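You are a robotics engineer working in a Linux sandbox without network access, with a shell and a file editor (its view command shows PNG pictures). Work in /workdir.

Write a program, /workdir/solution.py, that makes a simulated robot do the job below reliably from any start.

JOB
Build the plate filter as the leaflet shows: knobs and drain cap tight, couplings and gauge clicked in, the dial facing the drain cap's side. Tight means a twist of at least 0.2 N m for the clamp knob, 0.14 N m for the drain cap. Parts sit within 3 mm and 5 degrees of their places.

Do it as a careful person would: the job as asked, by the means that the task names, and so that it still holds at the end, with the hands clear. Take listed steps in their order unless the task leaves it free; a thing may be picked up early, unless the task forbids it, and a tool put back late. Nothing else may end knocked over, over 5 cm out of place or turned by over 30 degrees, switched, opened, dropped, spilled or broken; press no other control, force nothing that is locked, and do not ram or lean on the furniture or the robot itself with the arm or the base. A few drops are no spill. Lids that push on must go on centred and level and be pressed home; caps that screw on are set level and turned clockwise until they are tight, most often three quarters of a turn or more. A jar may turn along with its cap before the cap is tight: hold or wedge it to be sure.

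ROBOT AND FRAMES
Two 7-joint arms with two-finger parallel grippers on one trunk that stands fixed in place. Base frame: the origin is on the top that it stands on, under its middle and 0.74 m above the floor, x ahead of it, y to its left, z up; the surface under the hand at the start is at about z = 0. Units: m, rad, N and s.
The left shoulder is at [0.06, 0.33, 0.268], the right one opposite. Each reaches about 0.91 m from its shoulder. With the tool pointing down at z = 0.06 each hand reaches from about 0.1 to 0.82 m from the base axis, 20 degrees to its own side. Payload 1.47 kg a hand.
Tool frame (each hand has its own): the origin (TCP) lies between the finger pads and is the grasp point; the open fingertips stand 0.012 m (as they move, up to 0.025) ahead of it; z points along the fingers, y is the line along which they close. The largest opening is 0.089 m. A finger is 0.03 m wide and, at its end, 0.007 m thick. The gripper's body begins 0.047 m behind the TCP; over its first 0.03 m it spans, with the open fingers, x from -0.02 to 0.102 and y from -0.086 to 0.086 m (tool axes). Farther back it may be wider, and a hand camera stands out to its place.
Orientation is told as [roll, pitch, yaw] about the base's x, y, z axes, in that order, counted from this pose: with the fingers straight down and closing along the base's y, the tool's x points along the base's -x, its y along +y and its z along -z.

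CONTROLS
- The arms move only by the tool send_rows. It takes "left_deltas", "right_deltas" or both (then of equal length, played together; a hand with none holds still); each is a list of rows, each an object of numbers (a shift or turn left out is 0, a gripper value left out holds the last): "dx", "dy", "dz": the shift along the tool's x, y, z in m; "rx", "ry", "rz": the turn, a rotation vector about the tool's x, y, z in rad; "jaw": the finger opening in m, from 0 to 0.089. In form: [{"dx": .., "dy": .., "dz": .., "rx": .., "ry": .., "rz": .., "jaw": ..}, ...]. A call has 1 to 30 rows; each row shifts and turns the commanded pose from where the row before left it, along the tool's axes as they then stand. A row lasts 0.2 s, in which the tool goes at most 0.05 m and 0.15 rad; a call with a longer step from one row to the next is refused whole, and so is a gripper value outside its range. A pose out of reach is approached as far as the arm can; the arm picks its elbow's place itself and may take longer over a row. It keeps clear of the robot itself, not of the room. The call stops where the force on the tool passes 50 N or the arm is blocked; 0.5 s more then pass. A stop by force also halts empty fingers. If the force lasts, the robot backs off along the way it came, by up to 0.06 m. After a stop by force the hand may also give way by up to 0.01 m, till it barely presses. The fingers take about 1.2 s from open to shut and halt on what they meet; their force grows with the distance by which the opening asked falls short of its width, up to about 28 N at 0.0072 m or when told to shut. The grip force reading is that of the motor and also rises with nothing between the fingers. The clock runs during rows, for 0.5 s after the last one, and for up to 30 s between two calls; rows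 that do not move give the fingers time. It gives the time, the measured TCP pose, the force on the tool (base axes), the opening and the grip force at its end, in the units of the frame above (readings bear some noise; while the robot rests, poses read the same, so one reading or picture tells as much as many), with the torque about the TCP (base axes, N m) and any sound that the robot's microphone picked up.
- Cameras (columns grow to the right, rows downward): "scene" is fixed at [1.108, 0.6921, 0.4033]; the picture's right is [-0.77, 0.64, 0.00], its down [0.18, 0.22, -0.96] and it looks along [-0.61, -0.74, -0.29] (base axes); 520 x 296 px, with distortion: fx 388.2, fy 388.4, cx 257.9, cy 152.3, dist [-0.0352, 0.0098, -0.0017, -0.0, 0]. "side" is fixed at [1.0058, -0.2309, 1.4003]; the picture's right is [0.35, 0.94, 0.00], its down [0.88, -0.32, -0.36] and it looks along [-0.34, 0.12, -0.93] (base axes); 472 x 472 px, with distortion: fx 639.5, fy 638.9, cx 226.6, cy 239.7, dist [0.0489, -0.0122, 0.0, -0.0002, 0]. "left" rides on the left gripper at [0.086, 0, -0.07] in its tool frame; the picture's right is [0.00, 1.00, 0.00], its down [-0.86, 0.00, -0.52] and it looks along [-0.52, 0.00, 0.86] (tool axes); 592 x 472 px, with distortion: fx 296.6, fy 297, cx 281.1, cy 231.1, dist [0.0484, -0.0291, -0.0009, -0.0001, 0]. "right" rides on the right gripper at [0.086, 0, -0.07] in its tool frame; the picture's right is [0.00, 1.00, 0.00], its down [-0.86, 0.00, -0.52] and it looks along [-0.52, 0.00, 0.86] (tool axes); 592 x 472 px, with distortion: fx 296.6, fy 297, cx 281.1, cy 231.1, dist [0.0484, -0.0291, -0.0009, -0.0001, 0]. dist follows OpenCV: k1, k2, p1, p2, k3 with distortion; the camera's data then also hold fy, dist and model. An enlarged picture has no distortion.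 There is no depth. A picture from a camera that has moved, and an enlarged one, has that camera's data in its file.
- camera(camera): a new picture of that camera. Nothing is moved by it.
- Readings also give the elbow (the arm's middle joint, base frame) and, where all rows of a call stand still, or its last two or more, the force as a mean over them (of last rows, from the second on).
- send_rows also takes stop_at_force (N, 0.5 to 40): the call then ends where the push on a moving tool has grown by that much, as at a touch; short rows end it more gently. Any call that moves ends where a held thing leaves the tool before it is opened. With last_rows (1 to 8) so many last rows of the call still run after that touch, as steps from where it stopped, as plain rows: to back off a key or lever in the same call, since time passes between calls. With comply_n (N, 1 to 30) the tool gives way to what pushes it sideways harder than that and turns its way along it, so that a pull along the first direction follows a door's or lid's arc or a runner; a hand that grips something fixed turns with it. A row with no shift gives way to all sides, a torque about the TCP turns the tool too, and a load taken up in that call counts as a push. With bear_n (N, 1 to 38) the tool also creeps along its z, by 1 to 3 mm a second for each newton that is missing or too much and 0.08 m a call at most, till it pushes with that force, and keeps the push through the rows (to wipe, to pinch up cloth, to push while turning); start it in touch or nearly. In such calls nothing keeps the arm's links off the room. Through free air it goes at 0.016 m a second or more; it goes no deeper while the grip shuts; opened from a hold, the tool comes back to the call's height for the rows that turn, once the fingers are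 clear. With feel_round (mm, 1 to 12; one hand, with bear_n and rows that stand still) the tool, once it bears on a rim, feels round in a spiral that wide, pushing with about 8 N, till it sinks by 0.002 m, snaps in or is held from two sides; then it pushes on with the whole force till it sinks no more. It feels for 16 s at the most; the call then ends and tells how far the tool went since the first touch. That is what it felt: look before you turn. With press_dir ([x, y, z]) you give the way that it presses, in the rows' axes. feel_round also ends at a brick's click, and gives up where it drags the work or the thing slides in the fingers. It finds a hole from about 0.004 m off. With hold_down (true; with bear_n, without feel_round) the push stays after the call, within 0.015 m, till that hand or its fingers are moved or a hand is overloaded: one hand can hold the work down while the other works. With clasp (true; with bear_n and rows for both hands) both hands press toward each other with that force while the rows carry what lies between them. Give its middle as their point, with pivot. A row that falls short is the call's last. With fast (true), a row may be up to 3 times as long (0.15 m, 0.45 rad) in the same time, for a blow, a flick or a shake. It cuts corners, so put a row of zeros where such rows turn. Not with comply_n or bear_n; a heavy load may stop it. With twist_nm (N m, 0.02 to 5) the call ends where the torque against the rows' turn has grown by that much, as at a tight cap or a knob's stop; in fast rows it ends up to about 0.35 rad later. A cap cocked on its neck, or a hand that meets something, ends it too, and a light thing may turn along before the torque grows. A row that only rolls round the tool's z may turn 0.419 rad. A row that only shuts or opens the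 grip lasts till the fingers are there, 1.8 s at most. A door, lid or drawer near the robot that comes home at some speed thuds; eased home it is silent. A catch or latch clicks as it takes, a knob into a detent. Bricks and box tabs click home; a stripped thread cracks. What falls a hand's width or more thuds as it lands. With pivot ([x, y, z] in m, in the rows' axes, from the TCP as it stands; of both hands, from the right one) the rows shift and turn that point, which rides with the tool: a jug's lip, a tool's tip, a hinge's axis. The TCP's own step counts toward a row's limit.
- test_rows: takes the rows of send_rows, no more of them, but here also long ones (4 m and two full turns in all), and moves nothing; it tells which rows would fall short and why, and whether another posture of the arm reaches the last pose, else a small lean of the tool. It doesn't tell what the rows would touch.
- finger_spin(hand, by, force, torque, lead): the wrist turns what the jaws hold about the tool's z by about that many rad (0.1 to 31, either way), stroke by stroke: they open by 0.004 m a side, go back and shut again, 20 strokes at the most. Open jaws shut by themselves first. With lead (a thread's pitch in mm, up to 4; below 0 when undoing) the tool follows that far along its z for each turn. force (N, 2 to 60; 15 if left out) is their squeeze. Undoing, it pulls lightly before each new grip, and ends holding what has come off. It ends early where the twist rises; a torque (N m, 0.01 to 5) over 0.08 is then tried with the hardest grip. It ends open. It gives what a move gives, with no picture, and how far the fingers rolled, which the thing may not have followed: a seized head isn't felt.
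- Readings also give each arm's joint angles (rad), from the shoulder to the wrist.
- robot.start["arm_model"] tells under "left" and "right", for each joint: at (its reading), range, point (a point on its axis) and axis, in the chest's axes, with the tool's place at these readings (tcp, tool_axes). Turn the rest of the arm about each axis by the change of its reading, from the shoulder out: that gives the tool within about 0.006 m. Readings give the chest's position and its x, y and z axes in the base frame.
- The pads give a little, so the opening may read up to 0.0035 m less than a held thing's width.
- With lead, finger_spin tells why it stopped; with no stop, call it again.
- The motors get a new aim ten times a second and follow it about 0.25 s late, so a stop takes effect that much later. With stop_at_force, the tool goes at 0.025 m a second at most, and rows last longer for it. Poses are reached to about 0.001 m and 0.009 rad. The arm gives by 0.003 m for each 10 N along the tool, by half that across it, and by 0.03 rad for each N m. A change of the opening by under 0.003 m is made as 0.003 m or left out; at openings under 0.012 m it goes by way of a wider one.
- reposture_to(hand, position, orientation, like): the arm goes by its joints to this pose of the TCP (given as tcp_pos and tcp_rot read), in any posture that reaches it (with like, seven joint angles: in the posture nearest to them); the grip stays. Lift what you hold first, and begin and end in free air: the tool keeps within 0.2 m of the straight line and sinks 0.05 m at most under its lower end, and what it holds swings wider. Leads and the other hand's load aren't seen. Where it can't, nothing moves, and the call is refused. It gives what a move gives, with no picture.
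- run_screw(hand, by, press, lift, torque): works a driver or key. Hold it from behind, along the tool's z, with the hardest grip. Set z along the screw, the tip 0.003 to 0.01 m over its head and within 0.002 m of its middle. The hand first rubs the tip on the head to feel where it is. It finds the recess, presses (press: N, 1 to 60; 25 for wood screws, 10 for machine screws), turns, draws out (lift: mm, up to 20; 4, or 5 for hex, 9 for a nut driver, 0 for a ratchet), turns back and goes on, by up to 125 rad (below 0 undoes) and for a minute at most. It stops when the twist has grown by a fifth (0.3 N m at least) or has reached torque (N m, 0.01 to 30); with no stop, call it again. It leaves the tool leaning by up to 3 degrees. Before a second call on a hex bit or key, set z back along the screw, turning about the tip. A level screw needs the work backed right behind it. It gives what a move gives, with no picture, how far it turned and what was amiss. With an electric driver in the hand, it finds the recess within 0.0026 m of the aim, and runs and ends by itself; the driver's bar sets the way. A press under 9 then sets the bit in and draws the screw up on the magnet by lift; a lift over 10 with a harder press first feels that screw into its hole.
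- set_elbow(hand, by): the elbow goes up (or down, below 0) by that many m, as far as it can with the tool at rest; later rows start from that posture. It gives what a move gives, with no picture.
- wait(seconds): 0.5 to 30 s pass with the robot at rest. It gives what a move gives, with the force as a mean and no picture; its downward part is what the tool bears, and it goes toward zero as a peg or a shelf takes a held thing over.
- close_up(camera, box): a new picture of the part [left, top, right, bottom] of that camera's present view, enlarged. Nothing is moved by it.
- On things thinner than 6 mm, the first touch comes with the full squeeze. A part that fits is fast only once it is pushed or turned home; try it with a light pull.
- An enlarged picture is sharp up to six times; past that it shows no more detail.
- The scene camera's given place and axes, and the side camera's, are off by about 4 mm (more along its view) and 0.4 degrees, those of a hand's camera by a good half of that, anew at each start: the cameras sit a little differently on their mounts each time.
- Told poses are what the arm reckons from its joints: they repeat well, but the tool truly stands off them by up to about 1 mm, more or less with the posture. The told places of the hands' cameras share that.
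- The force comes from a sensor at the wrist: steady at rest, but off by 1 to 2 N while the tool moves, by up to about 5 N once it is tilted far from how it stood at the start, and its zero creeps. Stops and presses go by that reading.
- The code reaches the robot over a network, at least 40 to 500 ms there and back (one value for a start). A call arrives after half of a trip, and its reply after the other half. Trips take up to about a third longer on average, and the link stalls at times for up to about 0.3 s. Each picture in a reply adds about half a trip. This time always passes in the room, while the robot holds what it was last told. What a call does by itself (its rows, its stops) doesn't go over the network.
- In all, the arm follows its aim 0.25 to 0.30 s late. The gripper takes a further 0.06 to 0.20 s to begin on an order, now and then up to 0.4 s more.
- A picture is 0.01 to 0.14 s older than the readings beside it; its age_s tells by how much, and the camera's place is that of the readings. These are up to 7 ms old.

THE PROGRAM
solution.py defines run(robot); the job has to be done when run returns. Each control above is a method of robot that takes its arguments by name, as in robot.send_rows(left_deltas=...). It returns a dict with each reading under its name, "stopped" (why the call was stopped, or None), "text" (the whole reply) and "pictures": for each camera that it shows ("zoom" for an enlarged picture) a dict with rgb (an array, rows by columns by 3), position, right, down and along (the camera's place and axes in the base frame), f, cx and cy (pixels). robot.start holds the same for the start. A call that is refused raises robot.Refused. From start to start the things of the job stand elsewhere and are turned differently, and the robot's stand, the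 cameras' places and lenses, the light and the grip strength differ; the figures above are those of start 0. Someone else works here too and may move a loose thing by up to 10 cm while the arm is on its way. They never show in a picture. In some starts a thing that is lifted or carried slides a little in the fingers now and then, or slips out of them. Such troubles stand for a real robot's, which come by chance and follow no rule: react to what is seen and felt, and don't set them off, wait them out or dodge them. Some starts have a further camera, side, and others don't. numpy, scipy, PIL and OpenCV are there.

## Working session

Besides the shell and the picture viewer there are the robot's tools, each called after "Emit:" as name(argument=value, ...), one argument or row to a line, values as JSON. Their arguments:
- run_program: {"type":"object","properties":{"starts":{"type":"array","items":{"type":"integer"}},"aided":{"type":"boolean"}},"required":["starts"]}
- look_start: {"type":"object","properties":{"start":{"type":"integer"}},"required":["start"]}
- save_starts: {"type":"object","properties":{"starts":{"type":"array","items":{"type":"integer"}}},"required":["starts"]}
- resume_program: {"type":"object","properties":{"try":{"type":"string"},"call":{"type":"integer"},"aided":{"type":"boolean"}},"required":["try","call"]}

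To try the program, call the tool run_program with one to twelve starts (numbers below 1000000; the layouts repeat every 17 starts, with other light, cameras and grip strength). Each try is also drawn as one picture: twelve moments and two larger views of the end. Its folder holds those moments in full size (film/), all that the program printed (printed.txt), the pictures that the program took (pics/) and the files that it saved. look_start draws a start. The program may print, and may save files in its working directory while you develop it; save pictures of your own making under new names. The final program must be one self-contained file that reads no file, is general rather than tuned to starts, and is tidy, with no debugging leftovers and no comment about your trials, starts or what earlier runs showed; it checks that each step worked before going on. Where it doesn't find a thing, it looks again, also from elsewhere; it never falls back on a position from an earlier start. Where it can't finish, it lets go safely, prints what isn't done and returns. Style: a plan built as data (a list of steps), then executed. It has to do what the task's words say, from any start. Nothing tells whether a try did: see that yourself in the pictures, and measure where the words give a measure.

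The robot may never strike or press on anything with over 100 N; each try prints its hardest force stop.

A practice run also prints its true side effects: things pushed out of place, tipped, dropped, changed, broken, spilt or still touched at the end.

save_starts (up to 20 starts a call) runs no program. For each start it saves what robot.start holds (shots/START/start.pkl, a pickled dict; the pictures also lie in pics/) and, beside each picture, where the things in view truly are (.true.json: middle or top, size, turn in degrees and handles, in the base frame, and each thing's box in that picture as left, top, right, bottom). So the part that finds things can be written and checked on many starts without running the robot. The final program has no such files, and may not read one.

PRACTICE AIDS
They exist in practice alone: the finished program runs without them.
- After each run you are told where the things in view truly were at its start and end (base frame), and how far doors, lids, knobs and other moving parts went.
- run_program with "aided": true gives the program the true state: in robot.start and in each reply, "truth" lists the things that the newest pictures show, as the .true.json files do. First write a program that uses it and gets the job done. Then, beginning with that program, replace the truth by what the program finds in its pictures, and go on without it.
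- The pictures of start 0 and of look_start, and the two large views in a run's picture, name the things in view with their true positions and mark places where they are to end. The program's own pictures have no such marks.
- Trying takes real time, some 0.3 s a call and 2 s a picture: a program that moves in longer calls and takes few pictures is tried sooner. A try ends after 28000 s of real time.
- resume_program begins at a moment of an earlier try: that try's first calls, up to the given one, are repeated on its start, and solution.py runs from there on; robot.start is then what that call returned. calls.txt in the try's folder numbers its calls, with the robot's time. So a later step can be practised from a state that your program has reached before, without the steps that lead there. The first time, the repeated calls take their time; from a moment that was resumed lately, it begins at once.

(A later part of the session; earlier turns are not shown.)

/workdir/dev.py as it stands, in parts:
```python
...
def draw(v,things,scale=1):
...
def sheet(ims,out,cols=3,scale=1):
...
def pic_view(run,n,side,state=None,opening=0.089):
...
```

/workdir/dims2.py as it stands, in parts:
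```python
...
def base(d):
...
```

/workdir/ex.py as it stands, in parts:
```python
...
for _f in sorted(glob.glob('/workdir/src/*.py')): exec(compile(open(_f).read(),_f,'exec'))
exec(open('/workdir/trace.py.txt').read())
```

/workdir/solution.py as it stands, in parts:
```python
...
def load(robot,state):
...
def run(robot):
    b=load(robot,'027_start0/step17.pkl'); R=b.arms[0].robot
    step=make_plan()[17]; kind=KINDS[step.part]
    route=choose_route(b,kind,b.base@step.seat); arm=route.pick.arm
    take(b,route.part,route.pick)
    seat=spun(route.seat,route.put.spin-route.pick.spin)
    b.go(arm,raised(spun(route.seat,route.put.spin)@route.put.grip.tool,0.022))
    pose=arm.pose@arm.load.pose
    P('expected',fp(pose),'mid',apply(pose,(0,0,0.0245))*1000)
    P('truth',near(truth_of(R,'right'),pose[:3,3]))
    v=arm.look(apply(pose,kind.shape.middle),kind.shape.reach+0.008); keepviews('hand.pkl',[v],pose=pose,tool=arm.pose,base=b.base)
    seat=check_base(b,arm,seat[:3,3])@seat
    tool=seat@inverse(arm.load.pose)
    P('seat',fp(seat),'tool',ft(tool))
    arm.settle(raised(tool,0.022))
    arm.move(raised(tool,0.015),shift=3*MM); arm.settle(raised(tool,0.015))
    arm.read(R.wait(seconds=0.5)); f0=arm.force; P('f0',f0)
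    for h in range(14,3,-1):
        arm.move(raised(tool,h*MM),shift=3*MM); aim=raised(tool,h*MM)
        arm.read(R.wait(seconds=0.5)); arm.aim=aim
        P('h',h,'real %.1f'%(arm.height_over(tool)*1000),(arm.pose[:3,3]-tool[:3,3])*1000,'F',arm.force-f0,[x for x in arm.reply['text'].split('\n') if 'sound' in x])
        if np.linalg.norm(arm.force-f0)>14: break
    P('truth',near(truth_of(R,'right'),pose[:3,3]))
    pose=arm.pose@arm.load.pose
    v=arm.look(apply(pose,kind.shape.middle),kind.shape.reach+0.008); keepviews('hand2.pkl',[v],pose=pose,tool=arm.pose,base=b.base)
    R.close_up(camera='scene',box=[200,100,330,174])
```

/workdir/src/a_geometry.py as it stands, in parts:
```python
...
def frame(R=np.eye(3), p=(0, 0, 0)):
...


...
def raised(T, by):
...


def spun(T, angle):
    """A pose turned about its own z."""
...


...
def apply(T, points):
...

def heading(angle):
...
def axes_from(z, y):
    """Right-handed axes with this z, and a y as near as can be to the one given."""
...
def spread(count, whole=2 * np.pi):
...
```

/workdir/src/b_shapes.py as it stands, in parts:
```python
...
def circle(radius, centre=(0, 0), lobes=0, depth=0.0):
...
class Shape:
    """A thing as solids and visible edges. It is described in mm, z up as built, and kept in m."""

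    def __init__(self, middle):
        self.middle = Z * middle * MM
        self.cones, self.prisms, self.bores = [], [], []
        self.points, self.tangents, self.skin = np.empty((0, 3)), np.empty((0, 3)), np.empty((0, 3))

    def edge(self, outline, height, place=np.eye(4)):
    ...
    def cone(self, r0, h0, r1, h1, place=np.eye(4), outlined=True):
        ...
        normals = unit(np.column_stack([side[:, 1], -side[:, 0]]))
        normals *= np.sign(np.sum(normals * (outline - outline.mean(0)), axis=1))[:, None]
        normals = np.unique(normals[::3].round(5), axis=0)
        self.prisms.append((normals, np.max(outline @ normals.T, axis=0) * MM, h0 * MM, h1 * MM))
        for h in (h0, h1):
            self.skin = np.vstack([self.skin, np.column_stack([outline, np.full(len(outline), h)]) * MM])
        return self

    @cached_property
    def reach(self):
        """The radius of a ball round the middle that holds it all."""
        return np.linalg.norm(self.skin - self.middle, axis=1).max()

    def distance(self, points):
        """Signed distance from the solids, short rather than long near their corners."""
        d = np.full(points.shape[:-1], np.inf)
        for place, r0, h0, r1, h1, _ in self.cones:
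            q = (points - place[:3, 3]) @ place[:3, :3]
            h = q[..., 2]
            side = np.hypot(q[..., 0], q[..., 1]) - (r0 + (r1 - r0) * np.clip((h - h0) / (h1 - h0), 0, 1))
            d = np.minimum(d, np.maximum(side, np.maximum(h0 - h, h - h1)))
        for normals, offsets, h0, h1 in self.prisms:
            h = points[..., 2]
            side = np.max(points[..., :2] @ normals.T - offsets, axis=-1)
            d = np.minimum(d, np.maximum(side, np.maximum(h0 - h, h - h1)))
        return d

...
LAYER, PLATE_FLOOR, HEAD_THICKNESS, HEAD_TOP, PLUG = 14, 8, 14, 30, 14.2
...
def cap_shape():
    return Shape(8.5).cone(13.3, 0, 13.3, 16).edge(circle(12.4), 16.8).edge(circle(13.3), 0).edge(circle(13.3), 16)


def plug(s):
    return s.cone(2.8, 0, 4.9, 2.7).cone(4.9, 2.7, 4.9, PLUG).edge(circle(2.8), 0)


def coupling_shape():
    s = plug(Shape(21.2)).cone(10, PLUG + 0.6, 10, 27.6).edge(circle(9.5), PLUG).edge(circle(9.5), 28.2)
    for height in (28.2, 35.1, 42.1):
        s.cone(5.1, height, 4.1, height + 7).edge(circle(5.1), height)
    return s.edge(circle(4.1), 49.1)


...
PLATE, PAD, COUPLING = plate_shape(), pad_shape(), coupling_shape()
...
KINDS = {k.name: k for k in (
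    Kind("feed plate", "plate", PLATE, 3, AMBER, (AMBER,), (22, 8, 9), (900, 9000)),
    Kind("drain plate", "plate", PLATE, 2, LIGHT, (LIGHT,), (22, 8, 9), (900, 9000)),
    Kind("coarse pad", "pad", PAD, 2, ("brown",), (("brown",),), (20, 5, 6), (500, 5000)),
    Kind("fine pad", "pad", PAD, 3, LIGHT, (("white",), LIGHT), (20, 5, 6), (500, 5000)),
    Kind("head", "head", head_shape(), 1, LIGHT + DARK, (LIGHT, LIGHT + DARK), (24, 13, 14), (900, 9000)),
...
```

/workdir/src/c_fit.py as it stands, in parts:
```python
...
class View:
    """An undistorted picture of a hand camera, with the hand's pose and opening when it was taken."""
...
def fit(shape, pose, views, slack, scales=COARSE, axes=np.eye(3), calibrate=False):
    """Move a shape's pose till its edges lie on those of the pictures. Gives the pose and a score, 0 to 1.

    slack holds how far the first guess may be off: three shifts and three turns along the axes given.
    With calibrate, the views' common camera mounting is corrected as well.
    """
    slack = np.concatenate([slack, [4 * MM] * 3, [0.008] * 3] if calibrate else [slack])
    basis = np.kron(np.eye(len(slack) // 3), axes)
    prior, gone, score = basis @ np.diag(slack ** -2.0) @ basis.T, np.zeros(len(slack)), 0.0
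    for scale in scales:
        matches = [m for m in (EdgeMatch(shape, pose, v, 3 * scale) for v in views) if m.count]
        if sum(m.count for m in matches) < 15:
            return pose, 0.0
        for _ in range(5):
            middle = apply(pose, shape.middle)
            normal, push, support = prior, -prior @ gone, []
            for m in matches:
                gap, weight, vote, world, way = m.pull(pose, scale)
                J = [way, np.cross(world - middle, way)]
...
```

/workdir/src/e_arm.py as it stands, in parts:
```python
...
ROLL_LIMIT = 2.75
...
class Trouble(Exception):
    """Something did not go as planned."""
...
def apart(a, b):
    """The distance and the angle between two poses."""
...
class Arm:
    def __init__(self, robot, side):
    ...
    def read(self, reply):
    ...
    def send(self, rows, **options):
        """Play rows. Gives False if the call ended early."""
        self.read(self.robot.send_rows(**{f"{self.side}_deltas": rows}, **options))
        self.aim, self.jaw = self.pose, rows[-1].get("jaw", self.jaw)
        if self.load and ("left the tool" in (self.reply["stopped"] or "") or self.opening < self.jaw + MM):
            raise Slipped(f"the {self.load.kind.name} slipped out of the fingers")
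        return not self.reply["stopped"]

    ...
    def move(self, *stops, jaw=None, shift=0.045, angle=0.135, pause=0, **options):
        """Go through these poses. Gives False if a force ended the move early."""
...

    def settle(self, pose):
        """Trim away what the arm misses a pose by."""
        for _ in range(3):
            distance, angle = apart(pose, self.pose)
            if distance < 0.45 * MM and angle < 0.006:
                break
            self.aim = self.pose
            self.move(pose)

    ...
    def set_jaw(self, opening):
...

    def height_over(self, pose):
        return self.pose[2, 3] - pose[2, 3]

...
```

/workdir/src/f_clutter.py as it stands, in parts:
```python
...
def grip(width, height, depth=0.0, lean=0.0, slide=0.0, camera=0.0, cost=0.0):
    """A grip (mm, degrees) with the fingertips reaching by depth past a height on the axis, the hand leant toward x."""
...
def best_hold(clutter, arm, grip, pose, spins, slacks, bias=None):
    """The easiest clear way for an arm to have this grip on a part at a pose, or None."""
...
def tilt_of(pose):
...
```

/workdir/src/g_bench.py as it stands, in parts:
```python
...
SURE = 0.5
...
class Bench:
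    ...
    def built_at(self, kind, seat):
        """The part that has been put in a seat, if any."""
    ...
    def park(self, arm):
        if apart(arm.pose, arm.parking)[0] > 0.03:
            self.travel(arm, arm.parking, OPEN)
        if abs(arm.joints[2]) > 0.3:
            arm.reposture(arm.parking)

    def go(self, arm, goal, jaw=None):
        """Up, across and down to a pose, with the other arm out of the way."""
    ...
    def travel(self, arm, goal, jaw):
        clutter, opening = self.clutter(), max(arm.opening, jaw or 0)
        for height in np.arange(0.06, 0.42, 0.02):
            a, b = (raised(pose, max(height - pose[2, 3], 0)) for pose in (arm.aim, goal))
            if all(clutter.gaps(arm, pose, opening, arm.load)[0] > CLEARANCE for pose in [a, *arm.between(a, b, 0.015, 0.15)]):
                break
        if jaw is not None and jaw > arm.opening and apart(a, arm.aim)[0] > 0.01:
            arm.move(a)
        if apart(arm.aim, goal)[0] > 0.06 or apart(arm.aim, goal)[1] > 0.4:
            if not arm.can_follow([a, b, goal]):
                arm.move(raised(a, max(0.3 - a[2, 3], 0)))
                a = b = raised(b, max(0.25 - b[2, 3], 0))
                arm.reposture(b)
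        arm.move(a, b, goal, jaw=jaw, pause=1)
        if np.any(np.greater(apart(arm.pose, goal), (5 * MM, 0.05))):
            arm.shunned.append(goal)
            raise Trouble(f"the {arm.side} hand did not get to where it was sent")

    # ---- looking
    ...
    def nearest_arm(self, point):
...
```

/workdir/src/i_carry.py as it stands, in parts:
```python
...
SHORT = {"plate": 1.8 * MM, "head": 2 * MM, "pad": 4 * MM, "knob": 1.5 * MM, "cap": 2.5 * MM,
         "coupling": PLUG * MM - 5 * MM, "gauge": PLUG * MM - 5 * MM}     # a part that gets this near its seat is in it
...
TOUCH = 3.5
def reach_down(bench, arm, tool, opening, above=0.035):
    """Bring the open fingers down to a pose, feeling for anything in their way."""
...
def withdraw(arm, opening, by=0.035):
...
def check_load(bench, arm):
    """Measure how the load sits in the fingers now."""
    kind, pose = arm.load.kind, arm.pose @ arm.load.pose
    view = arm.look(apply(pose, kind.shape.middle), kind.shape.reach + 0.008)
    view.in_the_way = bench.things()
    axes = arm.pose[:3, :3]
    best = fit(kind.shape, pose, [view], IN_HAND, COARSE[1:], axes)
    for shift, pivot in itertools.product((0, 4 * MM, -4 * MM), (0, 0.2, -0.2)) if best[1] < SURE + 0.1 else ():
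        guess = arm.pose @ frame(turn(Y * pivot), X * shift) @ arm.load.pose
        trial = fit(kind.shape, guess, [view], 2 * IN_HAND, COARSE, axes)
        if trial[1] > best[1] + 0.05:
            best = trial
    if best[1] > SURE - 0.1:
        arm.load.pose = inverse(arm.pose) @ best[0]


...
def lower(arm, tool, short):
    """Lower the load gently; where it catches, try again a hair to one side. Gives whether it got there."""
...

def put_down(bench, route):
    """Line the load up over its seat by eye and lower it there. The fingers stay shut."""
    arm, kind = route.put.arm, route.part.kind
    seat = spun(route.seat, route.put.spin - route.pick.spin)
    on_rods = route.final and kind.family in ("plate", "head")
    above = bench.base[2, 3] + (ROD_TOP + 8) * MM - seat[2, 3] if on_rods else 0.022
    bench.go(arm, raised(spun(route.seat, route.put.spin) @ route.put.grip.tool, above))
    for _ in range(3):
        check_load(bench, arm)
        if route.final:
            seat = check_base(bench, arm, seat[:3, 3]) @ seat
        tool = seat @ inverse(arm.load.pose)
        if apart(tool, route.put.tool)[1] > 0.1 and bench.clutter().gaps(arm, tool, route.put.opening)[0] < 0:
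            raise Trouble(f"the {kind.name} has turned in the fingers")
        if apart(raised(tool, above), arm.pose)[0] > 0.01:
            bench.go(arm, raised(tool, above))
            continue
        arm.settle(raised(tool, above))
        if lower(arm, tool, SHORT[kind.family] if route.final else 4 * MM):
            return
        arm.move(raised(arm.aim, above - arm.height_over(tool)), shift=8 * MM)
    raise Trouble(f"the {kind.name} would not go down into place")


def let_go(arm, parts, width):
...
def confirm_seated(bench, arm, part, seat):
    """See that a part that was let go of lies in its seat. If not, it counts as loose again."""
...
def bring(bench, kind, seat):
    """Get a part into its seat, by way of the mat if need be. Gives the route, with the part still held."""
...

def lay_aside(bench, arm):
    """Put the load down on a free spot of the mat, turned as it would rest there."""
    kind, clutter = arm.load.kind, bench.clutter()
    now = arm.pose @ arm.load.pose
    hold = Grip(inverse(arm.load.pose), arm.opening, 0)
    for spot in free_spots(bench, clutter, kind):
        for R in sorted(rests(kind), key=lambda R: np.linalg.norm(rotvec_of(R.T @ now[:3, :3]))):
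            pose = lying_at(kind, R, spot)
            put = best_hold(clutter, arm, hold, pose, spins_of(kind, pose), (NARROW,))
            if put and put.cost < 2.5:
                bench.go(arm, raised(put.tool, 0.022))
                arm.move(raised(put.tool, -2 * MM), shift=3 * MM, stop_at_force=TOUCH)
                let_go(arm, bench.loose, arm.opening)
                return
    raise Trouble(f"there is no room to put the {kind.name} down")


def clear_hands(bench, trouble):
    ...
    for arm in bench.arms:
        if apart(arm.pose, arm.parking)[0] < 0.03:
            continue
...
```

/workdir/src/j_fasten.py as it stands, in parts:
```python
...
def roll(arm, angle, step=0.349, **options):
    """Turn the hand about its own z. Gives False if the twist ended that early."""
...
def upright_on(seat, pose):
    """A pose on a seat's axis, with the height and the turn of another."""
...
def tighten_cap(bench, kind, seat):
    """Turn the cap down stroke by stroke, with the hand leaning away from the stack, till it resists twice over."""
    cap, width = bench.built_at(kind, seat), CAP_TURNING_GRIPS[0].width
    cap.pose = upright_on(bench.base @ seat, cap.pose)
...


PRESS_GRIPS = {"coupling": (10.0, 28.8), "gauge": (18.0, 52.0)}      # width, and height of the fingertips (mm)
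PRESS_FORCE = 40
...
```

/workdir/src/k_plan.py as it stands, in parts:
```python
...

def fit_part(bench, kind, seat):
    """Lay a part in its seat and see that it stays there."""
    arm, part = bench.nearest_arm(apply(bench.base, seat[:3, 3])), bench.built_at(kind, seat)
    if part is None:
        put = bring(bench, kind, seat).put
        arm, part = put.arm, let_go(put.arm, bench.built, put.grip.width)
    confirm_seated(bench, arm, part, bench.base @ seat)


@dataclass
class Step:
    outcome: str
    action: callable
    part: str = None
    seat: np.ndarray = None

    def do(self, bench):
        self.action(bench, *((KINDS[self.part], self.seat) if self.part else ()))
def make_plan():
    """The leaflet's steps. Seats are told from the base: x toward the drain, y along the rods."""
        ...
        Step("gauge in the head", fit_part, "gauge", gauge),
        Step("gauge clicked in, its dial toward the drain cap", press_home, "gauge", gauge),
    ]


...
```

View /workdir/v/a.png

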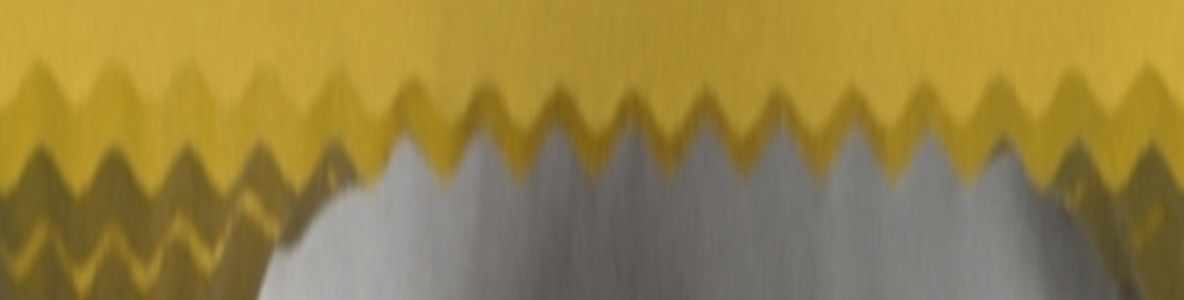

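View /workdir/v/b.png

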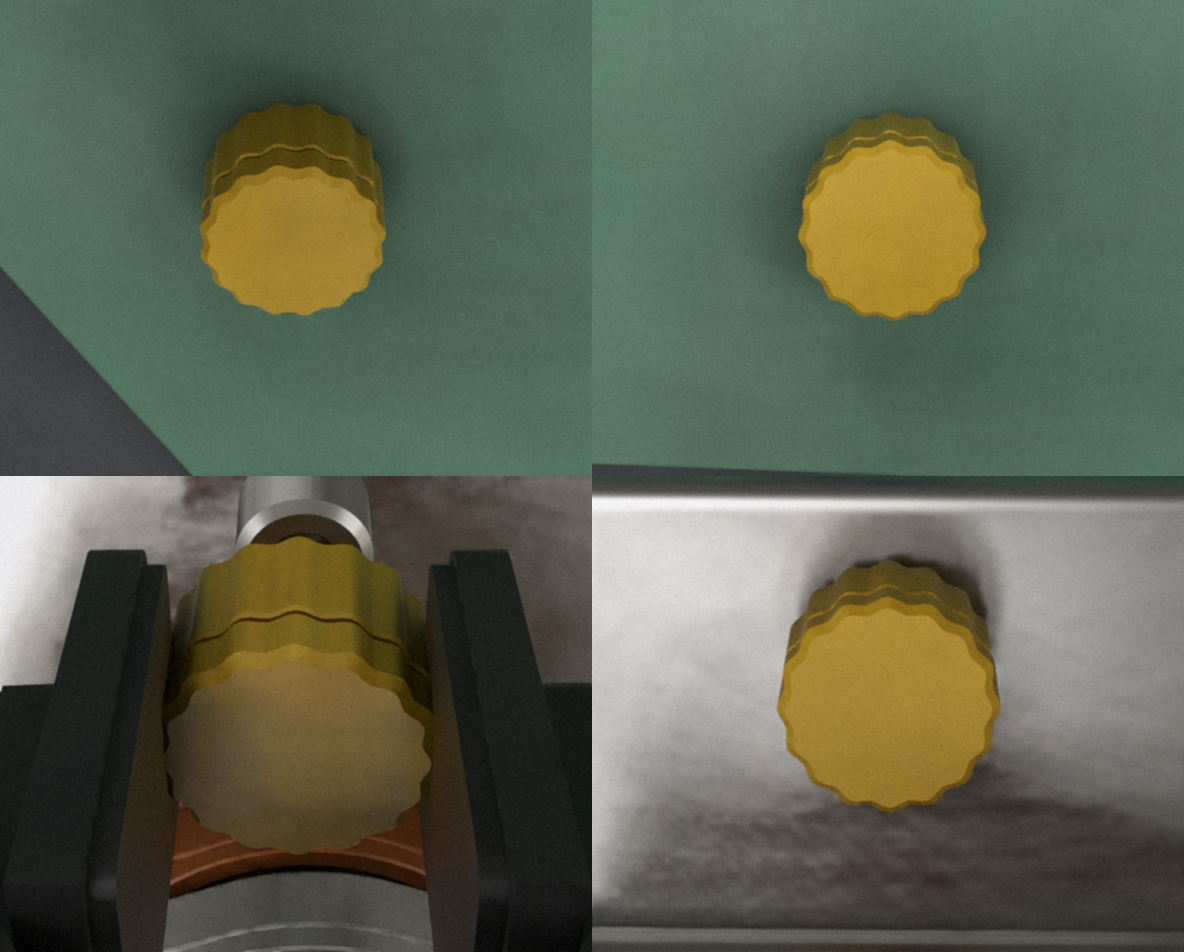

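```bash
cd /workdir; cat > /tmp/c.py <<'EOF'
exec(open('/workdir/dev.py').read())
from scipy.optimize import minimize
A=[pic_view('027_start0',n,'left') for n in (788,791)]
H=[pic_view('027_start0',803,'left',opening=0.0251)]
S=[pic_view('027_start0',829,'left')]; S2=[pic_view('027_start0',894,'right')]
def mk(p):
    r,rt,ht,hs,hg=p
    return Shape(8.5).cone(r,0,r,hs).edge(circle(rt),ht).edge(circle(r),0).edge(circle(r),hs).edge(circle(r),hg)
sets=[(A,(0.589,0.289,0.008)),(H,(0.5668,-0.080,0.0555)),(S,(0.5655,-0.081,0.032)),(S2,(0.5659,-0.0798,0.0305))]
SC=(1.6*MM,0.8*MM,0.5*MM)
def ev(p,show=False):
    s=mk(p); tot=0; ims=[]
    for V,c in sets:
        pose,sc=fit(s,frame(p=c),V,LOOSE if len(V)>1 else LOOSE*(0.3,0.3,0.3,.2,.2,1),SC); tot+=sc
        if show: print('%.2f'%sc,(pose[:3,3]*1000).round(1),np.degrees(tilt_of(pose)).round(1)); ims+=[draw(v,[(s,pose)]) for v in V]
    if show: sheet(ims,'v/a.png',3,0.7)
    return -tot
for hg in (9,10,11,12): print(hg,ev((12.95,12.05,17,16.1,hg)))
r=minimize(ev,(12.95,12.05,17,16.1,11),method='Powell',options=dict(maxfev=150,xtol=0.05)); print(r.x,r.fun); ev(r.x,True)
EOF
python /tmp/c.py
```

```text
9 -2.89191230387906
10 -2.942792898684921
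11 -2.9973145297894397
12 -2.9781511277520623
[13.17950388 13.0427805  15.55237927 15.48235158 11.04421501] -3.15051201379651
0.81 [589.2 288.1   8.5] 0.6
0.74 [566.4 -80.1  55.3] 0.3
0.81 [565.6 -81.2  31.7] 0.1
0.79 [565.7 -79.9  30.3] 0.6
```

View /workdir/v/a.png

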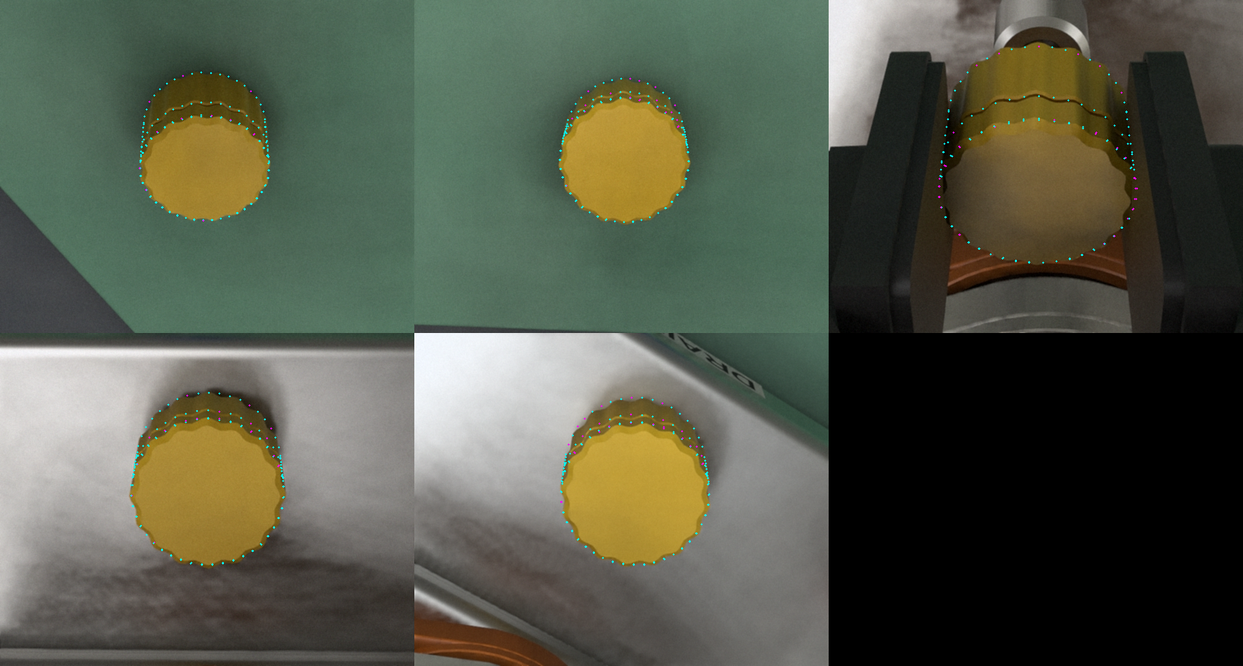

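```bash
cd /workdir; cat > /tmp/c.py <<'EOF'
exec(open('/workdir/dev.py').read())
from scipy.optimize import minimize
ST='/workdir/runs/027_start0/step17.pkl'
A=[pic_view('028_start0',n,'right',ST) for n in (897,900)]
B=[pic_view('027_start0',n,'right',ST) for n in (897,900)]
def hand(f):
    ds,k=pickle.load(open('/workdir/runs/028_start0/'+f,'rb')); v=View.__new__(View); vars(v).update(ds[0]); return [v],k['pose']
H,hp=hand('hand.pkl'); H2,hp2=hand('hand2.pkl')
d=heading(np.radians(-236.3)); print(d)
g=frame(axes_from(d,np.cross(Z,d)),(0.6596,-0.030,0.0189))
for dd in (d,-d):
    g=frame(axes_from(dd,np.cross(Z,dd)),(0.6596,-0.030,0.0189)); r=fit(COUPLING,g,A,LOOSE); print(r[1])
    if r[1]>0.5: G=r[0]
def mk(p):
    rt,hc,rp,rc,h0,h1,ch,rb,rb1,top,ri=p
    s=Shape(21.2).cone(rt,0,rp,hc).cone(rp,hc,rp,h0).edge(circle(rt),0)
    s.cone(rc,h0+ch,rc,h1-ch).edge(circle(rc-ch/2),h0+ch/2).edge(circle(rc-ch/2),h1-ch/2)
    b=(top-h1)/3
    for k in range(3): s.cone(rb,h1+k*b,rb1,h1+(k+1)*b).edge(circle(rb),h1+k*b)
    return s.edge(circle(rb1),top).edge(circle(ri),top)
def ev(p,show=False):
    s=mk(p); tot=0; ims=[]
    for V,c,sl in ((A,G,LOOSE),(B,G,LOOSE),(H,hp,IN_HAND),(H2,hp2,IN_HAND)):
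        pose,sc=fit(s,c,V,sl,COARSE[1:],V[0].tool[:3,:3]); tot+=sc
        if show: print('%.2f'%sc,(pose[:3,3]*1000).round(1),np.degrees(tilt_of(pose)).round(1),(c[:3,3]*1000).round(1)); ims+=[draw(v,[(s,pose)]) for v in V]
    if show: sheet(ims,'v/a.png',3,0.8)
    return -tot
p0=(2.8,2.7,4.9,10,14.2,28.2,0.6,5.1,4.1,49.1,2.8)
print(ev(p0,True))
r=minimize(ev,p0,method='Nelder-Mead',options=dict(maxfev=250,initial_simplex=np.vstack([p0,p0+0.3*np.eye(11)]))); print(r.x.round(2),r.fun); ev(r.x,True)
EOF
time python /tmp/c.py
```

```text
[-0.55484443  0.83195412  0.        ]
0.5894021673072777
0.19596191804496932
0.56 [659.5 -29.9  18.9] 90.7 [659.6 -30.   18.9]
0.58 [659.2 -29.7  19. ] 90.5 [659.6 -30.   18.9]
0.73 [ 564.8 -142.1   53. ] 0.9 [ 564.8 -141.9   52.9]
0.73 [ 566.1 -142.6   37. ] 0.8 [ 566.1 -142.6   36.7]
-2.590446152756366
[ 3.22  2.92  5.03  9.95 14.77 27.9   0.26  5.14  4.1  49.    2.93] -2.753182305686968
0.60 [659.4 -29.9  19. ] 90.8 [659.6 -30.   18.9]
0.61 [659.1 -29.6  19.1] 90.6 [659.6 -30.   18.9]
0.77 [ 564.8 -141.7   52.7] 1.1 [ 564.8 -141.9   52.9]
0.77 [ 566.  -142.3   36.8] 0.7 [ 566.1 -142.6   36.7]
real	0m26.325s
user	0m26.179s
sys	0m0.127s
```

View /workdir/v/a.png

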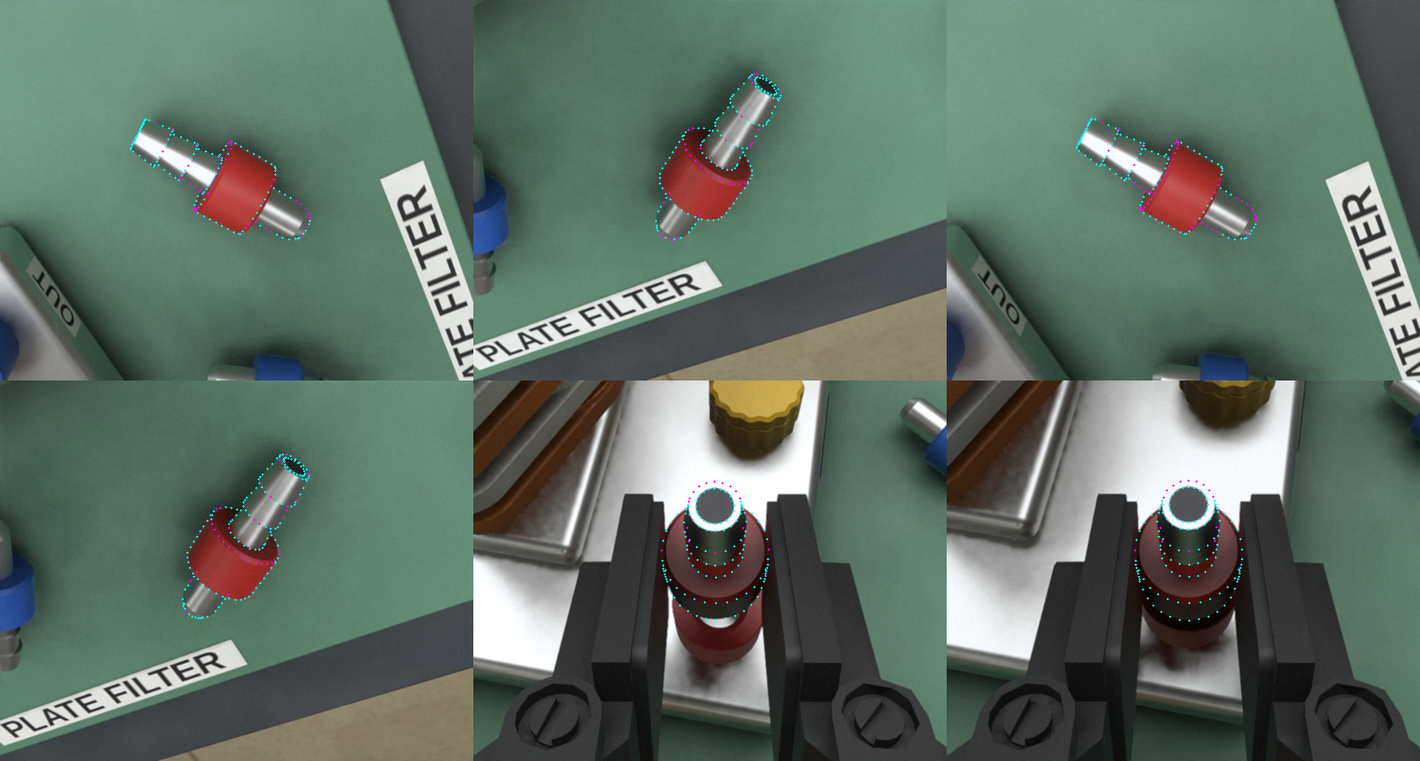

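```bash
cd /workdir
python - <<'EOF'
import re
def sub(f,a,b,c=1):
    s=open(f).read(); assert a in s,(f,a); open(f,'w').write(s.replace(a,b,c))
B='src/b_shapes.py'
sub(B,'''    def __init__(self, middle):
        self.middle = Z * middle * MM
''','''    def __init__(self, middle, rough=0.0):
        self.middle, self.rough = Z * middle * MM, rough * MM      # rough: how far the true edges stray from these
''')
sub(B,'''    return Shape(8.5).cone(13.3, 0, 13.3, 16).edge(circle(12.4), 16.8).edge(circle(13.3), 0).edge(circle(13.3), 16)
''','''    s = Shape(8.5, rough=0.5).cone(13.15, 0, 13.15, 15.6).cone(13.1, 15.6, 12, 16.9, outlined=False)
    for height in (0, 11, 15.6):
        s.edge(circle(13.1), height)
    return s.edge(circle(12.1), 16.9)
''')
sub(B,'''    return s.cone(2.8, 0, 4.9, 2.7).cone(4.9, 2.7, 4.9, PLUG).edge(circle(2.8), 0)
''','''    return s.cone(3.1, 0, 5, 2.9).cone(5, 2.9, 5, PLUG).edge(circle(3.1), 0)
''')
sub(B,'''    s = plug(Shape(21.2)).cone(10, PLUG + 0.6, 10, 27.6).edge(circle(9.5), PLUG).edge(circle(9.5), 28.2)
    for height in (28.2, 35.1, 42.1):
        s.cone(5.1, height, 4.1, height + 7).edge(circle(5.1), height)
    return s.edge(circle(4.1), 49.1)
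''','''    s = plug(Shape(21.2, rough=0.3)).cone(9.95, 14.9, 9.95, 27.7).edge(circle(9.8), 14.8).edge(circle(9.8), 27.8)
    for height in (28, 35, 42):
        s.cone(5.1, height, 4.1, height + 7).edge(circle(5.1), height)
    return s.edge(circle(4.1), 49).edge(circle(2.9), 49)
''')
sub(B,'''    def distance(self, points):
        """Signed''','''    @cached_property
    def top(self):
        return self.skin[:, 2].max()

    def distance(self, points):
        """Signed''')
sub('src/c_fit.py','''    for scale in scales:
        matches''','''    for scale in np.maximum(scales, shape.rough):
        matches''')
E='src/e_arm.py'
sub(E,'''        self.read(self.robot.send_rows(**{f"{self.side}_deltas": rows}, **options))
        self.aim''','''        self.read(self.robot.send_rows(**{f"{self.side}_deltas": rows}, **options))
        self.aim''')
sub(E,'''    def height_over(self, pose):''','''    def bear_down(self, force, rows=1, **options):
        """Push straight down with a force."""
        self.send([{"dz": 0.0}] * rows, bear_n=force, press_dir=(-Z @ self.pose[:3, :3]).tolist(), **options)

    def height_over(self, pose):''')
G='src/g_bench.py'
sub(G,'''        arm.move(a, b, goal, jaw=jaw, pause=1)
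        if np.any(np.greater(apart(arm.pose, goal), (5 * MM, 0.05))):
            arm.shunned.append(goal)
            raise Trouble(f"the {arm.side} hand did not get to where it was sent")
''','''        if arm.move(a, b, goal, jaw=jaw, pause=1) and not arm.is_at(goal):
            arm.move(goal)
        if not arm.is_at(goal):
            arm.shunned.append(goal)
            raise Trouble(f"the {arm.side} hand did not get to where it was sent")
''')
sub(E,'''    def settle(self, pose):''','''    def is_at(self, pose):
        return np.all(np.less(apart(self.pose, pose), (5 * MM, 0.05)))

    def settle(self, pose):''')
I='src/i_carry.py'
sub(I,'''def put_down(bench, route):''','''def feel_in(arm, tool, short):
    """Lower the load onto the rim of its seat and feel round till it sinks in. Gives whether it did."""
    arm.move(tool, shift=3 * MM, stop_at_force=TOUCH)
    if arm.height_over(tool) > short - MM:
        arm.bear_down(9, feel_round=3)
    return arm.height_over(tool) < short


def put_down(bench, route):''')
sub(I,'''        if lower(arm, tool, SHORT[kind.family] if route.final else 4 * MM):''','''        way_in = feel_in if route.final and kind.family in ("cap", "coupling", "gauge") else lower
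        if way_in(arm, tool, SHORT[kind.family] if route.final else 4 * MM):''')
sub(I,"if best[1] < SURE + 0.1 else ():","if best[1] < SURE + 0.08 else ():")
sub(I,"trial[1] > best[1] + 0.05","trial[1] > best[1] + 0.07")
sub(I,'''def lay_aside(bench, arm):''','''def fit_part(bench, kind, seat):
    """Lay a part in its seat and see that it stays there."""
    arm, part = bench.nearest_arm(apply(bench.base, seat[:3, 3])), bench.built_at(kind, seat)
    if part is None:
        put = bring(bench, kind, seat).put
        arm, part = put.arm, let_go(put.arm, bench.built, put.grip.width)
    confirm_seated(bench, arm, part, bench.base @ seat)


def seated(bench, kind, seat):
    """The part in a seat; if it has come out, it is fitted again."""
    if bench.built_at(kind, seat) is None:
        fit_part(bench, kind, seat)
    return bench.built_at(kind, seat)


def lay_aside(bench, arm):''')
K='src/k_plan.py'
s=open(K).read(); a=s.index('def fit_part'); b=s.index('@dataclass'); open(K,'w').write(s[:a]+s[b:])
J='src/j_fasten.py'
sub(J,"cap, width = bench.built_at(kind, seat), CAP","cap, width = seated(bench, kind, seat), CAP")
s=open(J).read(); a=s.index('PRESS_GRIPS =')
open(J,'w').write(s[:a]+'''PRESS_FORCE = 38
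DIAL_GRIP = grip(18.2, 54)


def hold_from_above(bench, part, grip, spins):
    """The easiest hold of either arm on a part that stands in its seat."""
    pose, clutter = upright_on(part.pose, part.pose), bench.clutter(part)
    holds = [hold for arm in bench.arms if (hold := best_hold(clutter, arm, grip, pose, spins, (NARROW,)))]
    if not holds:
        raise Trouble(f"there is no clear way down to the {part.kind.name}")
    return min(holds, key=lambda hold: hold.cost + 0.5 * hold.arm.parked())


def press_home(bench, kind, seat):
    """Press a plugged-in part down with the shut fingers, and see that it is all the way in."""
    part = seated(bench, kind, seat)
    hold = hold_from_above(bench, part, grip(0, kind.shape.top / MM), spread(12))
    arm, home = hold.arm, raised(hold.tool, (bench.base @ seat)[2, 3] - part.pose[2, 3])
    bench.go(arm, raised(hold.tool, 0.015), 0.0)
    arm.set_jaw(0.0)
    arm.settle(raised(hold.tool, 0.015))
    arm.move(home, shift=3 * MM, stop_at_force=TOUCH)
    arm.bear_down(PRESS_FORCE, rows=12)
    depth = arm.height_over(home)
    arm.move(raised(home, 0.03), shift=8 * MM)
    part.pose = raised(part.pose, home[2, 3] - hold.tool[2, 3] + depth)
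    confirm_seated(bench, arm, part, bench.base @ seat)
    if depth > 1.5 * MM:
        raise Trouble(f"the {kind.name} has not clicked in")


def dial_error(bench, gauge):
    """By how much the dial is turned, anticlockwise, from facing the drain's side."""
    x, y, _ = gauge.pose[:3, 0] @ bench.base[:3, :3]
    return np.arctan2(y, x)


def face_dial(bench, kind, seat):
    """Turn the gauge in its socket till its dial faces the drain's side."""
    for _ in range(4):
        gauge = seated(bench, kind, seat)
        error = dial_error(bench, gauge)
        if abs(error) < 0.04:
            return
        hold = hold_from_above(bench, gauge, DIAL_GRIP, spread(2))
        arm = hold.arm
        reach_down(bench, arm, hold.tool, DIAL_GRIP.width + WIDE)
        arm.set_jaw(DIAL_GRIP.width - 4 * MM)
        before = arm.roll
        roll(arm, np.clip(error, -ROLL_LIMIT - arm.roll, ROLL_LIMIT - arm.roll), 0.1, twist_nm=0.25)
        gauge.pose = spun(gauge.pose, before - arm.roll)
        withdraw(arm, DIAL_GRIP.width + WIDE)
        confirm_seated(bench, arm, gauge, bench.base @ seat)
    raise Trouble("the dial won't face the drain cap's side")
''')
sub(E,'''    def settle(self, pose):''','''    def parked(self):
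        return apart(self.pose, self.parking)[0] < 0.03

    def settle(self, pose):''')
sub(G,"if apart(arm.pose, arm.parking)[0] > 0.03:","if not arm.parked():")
sub(I,"if apart(arm.pose, arm.parking)[0] < 0.03:","if arm.parked():")
sub(K,'''        Step("gauge clicked in, its dial toward the drain cap", press_home, "gauge", gauge),
''','''        Step("dial toward the drain cap's side", face_dial, "gauge", gauge),
        Step("gauge clicked in", press_home, "gauge", gauge),
        Step("dial still toward the drain cap's side", face_dial, "gauge", gauge),
''')
T='trace.py.txt'
sub(T,'''def checkpoint(b,k):''','''def _isat(r,t,a,pose):
    if not r: P('MISSED',a.side,ft(pose),'by',np.array(apart(a.pose,pose)),ft(a.pose),a.joints,a.reply['text'][:200].replace('\\n',' | '))
_wrap(Arm,'is_at',_isat)
def checkpoint(b,k):''')
sub(T,"ex=[x[:200] for","ex=[x[:330] for")
sub(T,"'fits/%04d_%s.jpg'%(_S.calls,tag.replace(' ','_'))","'fits/%04d_%s_%s.jpg'%(_S.calls,tag.replace(' ','_'),('%.2f'%score)[2:])")
sub(T,"def _keep(tag,shape,pose,views):","def _keep(tag,shape,pose,views,score):")
sub(T,"_keep(who,shape,r[0],views)","_keep(who,shape,r[0],views,r[1])")
sub(T,"_keep(who+kind.name,kind.shape,r.pose,views)","_keep(who+kind.name,kind.shape,r.pose,views,r.score)")
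EOF
cat > solution.py <<'EOF'
exec(open('/workdir/ex.py').read())
ATTEMPTS=1
def run(robot):
    drive(robot,range(17,25),'027_start0/step17.pkl')
EOF
python -c "exec(open('dev.py').read()); print(len(make_plan()), KINDS['gauge'].shape.top, COUPLING.top)"
```

```text
25 0.0739094384514617 0.049
```

Emit:
resume_program(
  try="027_start0",
  call=834,
  aided=true,
)

```text
start 0: the program ran to its end; ended at 1256 s after 34 calls; force stops 0; side effects: none; picture: runs/029_start0/film.png
truly, at the start (base frame, m): feed plate middle [0.535, -0.27, 0.021], turned 90.0 degrees; coarse pad middle [0.645, 0.23, 0.019], turned 90.0 degrees; drain plate middle [0.635, -0.415, 0.021], turned 90.0 degrees; coarse pad middle [0.565, 0.07, 0.019], turned 90.0 degrees; feed plate middle [0.435, -0.415, 0.021], turned 90.0 degrees; fine pad middle [0.645, 0.07, 0.019], turned 90.0 degrees; drain plate middle [0.635, -0.27, 0.021], turned 90.0 degrees; fine pad middle [0.565, 0.15, 0.019], turned 90.0 degrees; feed plate middle [0.535, -0.415, 0.021], turned 90.0 degrees; fine pad middle [0.645, 0.15, 0.019], turned 90.0 degrees; filter head middle [0.435, -0.27, 0.03], turned 90.0 degrees; clamp knob middle [0.709, 0.142, 0.015], turned 55.0 degrees; clamp knob middle [0.475, 0.163, 0.023], turned 49.0 degrees; inlet coupling middle [0.649, -0.007, 0.018], turned 124.0 degrees; outlet coupling middle [0.636, -0.074, 0.018], turned -36.0 degrees; drain cap middle [0.589, 0.289, 0.017], turned 161.0 degrees
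truly, at the end (base frame, m): feed plate middle [0.5, -0.08, 0.044], turned 90.0 degrees; drain plate middle [0.501, -0.081, 0.085], turned 90.0 degrees; coarse pad middle [0.5, -0.08, 0.049], turned 178.0 degrees; feed plate middle [0.5, -0.08, 0.099], turned 90.0 degrees; drain plate middle [0.5, -0.081, 0.057], turned 90.0 degrees; feed plate middle [0.5, -0.081, 0.071], turned 90.0 degrees; filter head middle [0.501, -0.08, 0.122], turned 90.0 degrees; clamp knob middle [0.5, -0.038, 0.136], turned -68.0 degrees; clamp knob middle [0.5, -0.122, 0.136], turned -75.0 degrees; inlet coupling middle [0.565, -0.143, 0.059], turned -96.0 degrees; outlet coupling middle [0.634, -0.077, 0.018], turned -125.0 degrees; drain cap middle [0.566, -0.08, 0.038], turned 135.0 degrees; pressure gauge middle [0.384, 0.303, 0.017], turned -55.0 degrees; filter base middle [0.524, -0.08, 0.07], turned 90.0 degrees; stapler arm middle [0.34, 0.558, 0.201], turned to -0.0 degrees (shut 0.0, open 9.0); plate filter board middle [0.535, -0.08, 0.012], turned 90.0 degrees
truly, parts that move: stapler arm turns from 0 (shut) to 9 (open) degrees: -0 at the start, -0 to -0 on the way, -0 at the end
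red coupling clicked in: the red coupling has not clicked in
```

```bash
cd /workdir; cut -c1-520 runs/029_start0/dbg.txt
```

```text
 834     0    1 === STEP 17 red coupling in its port
 834     0    3 ROUTE red coupling (662.5 -28.4 19.9|t91.0 y-236.3) pick r(644.1 -0.1 39.0|y2.160 l-0.460,-0.287) c0.61 r-1.3 o35 put r(568.0 -161.2 69.7|y1.738 l1.033,0.175) c0.58 r-2.3 o27 g0.00 cpu2.9
 840  1207   14 examine red coupling 0.64 (659.3 -29.4 19.3|t90.3 y-236.4) d [-3.2 -1.  -0.4] nv 2
 840  1207   14 examine red coupling 0.64 (659.3 -29.4 19.2|t90.3 y-236.5) d [-0.  -0.   0.1] nv 2
 840  1207   16 ROUTE red coupling (659.3 -29.4 19.2|t90.3 y-236.5) pick r(641.1 -1.3 38.8|y2.160 l-0.449,-0.279) c0.55 r-1.0 o35 put r(568.0 -161.2 69.7|y1.738 l1.033,0.175) c0.58 r-2.3 o27 g0.00 cpu1.3
 844  1215   23 send9 {'stop_at_force': 4.5} r(641.1 -1.3 38.3|y2.161 l-0.453,-0.275) r-1.07 q3 0.4 F[ 0.3 -0.1  0.4] T-0.03 w34.8 
 845  1217   28 send1  r(641.1 -1.4 38.3|y2.161 l-0.453,-0.275) r-1.07 q3 0.4 F[0.3 0.  0.7] T-0.06 w20.0 
 849  1223   44 check_load 0.76 (564.9 -141.3 52.1|t0.1 y-80.6) d [-0.5  0.5  0.1] rot [-0.  -0.3  0.1]
 850  1223   46 check_base 0.67 (499.6 -79.9 7.2|t0.0 y-0.0) d [ 0.4 -0.6 -0.8] rot [-0.  -0.   0.4]
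 852  1226   55 send8 {'stop_at_force': 3.5} r(569.5 -161.5 74.1|y1.747 l1.030,0.189) r-1.79 q3 1.2 F[ 1.2  0.2 -0.4] T0.12 w20.0 ['the right upper arm leant on something, up to 4 N', 'stopped in row 6 (right hand): FORCE']
 853  1235   89 send1 {'bear_n': 9, 'press_dir': [-0.8659266112878228, 0.004501478900834188, 0.5001508178052829], 'feel_round': 3} r(570.2 -161.9 68.7|y1.788 l1.054,0.235) r-1.83 q3 1.1 F[ 0.3 -0.4  0.7] T0.06 w20.0 ['the right tool went since the first touch: [0.0005, -0.0006, -0.0046]', 'the right upper arm leant on something, up to 5 N', 'stopped in row 1 (right hand): it sank and bears again, or is held from two sides']
 858  1240   96 sight red coupling 0.78 (565.6 -141.8 36.8|t0.9 y-79.1) d [-0.1  0.3  0.6] nv 1
 858  1240   96 === STEP 18 red coupling clicked in
 862  1248  106 send8 {'stop_at_force': 3.5} r(565.8 -141.6 108.9|y-0.859 l-0.003,0.000) r1.37 q3 0.5 F[-0.2 -0.2  1.3] T-0.02 w0.0 ['stopped in row 8 (right hand): FORCE']
 863  1251  118 send12 {'bear_n': 38, 'press_dir': [-0.0019999986666669333, -0.001999994666670933, 0.9999960000053334]} r(571.1 -138.7 107.8|y-0.858 l0.001,-0.021) r1.38 q3 0.4 F[-8.6 -3.3 39.2] T-0.06 w0.0 
 866  1254  126 sight red coupling 0.77 (566.4 -142.3 35.0|t3.7 y-79.5) d [-0.2 -0.9  0.6] nv 1
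 866  1254  126 TROUBLE Trouble('the red coupling has not clicked in')
 868  1256  128 GAVE UP
```

```bash
cd /workdir; ls runs/029_start0/film runs/029_start0/fits runs/029_start0/pics
```

```text
runs/029_start0/film:
00_1199s.png
01_1199s.png
02_1199s.png
03_1199s.png
04_1199s.png
05_1199s.png
06_1256s.png
07_1256s.png
08_1256s.png
09_1256s.png
10_1256s.png
11_1256s.png

runs/029_start0/fits:
0840_examinered_coupling_64.jpg
0849_check_load_76.jpg
0850_check_base_67.jpg
0858_sightred_coupling_78.jpg
0866_sightred_coupling_77.jpg

runs/029_start0/pics:
895_zoom.json
895_zoom.png
898_zoom.json
898_zoom.png
901_zoom.json
901_zoom.png
910_zoom.json
910_zoom.png
911_zoom.json
911_zoom.png
919_zoom.json
919_zoom.png
927_zoom.json
927_zoom.png
```

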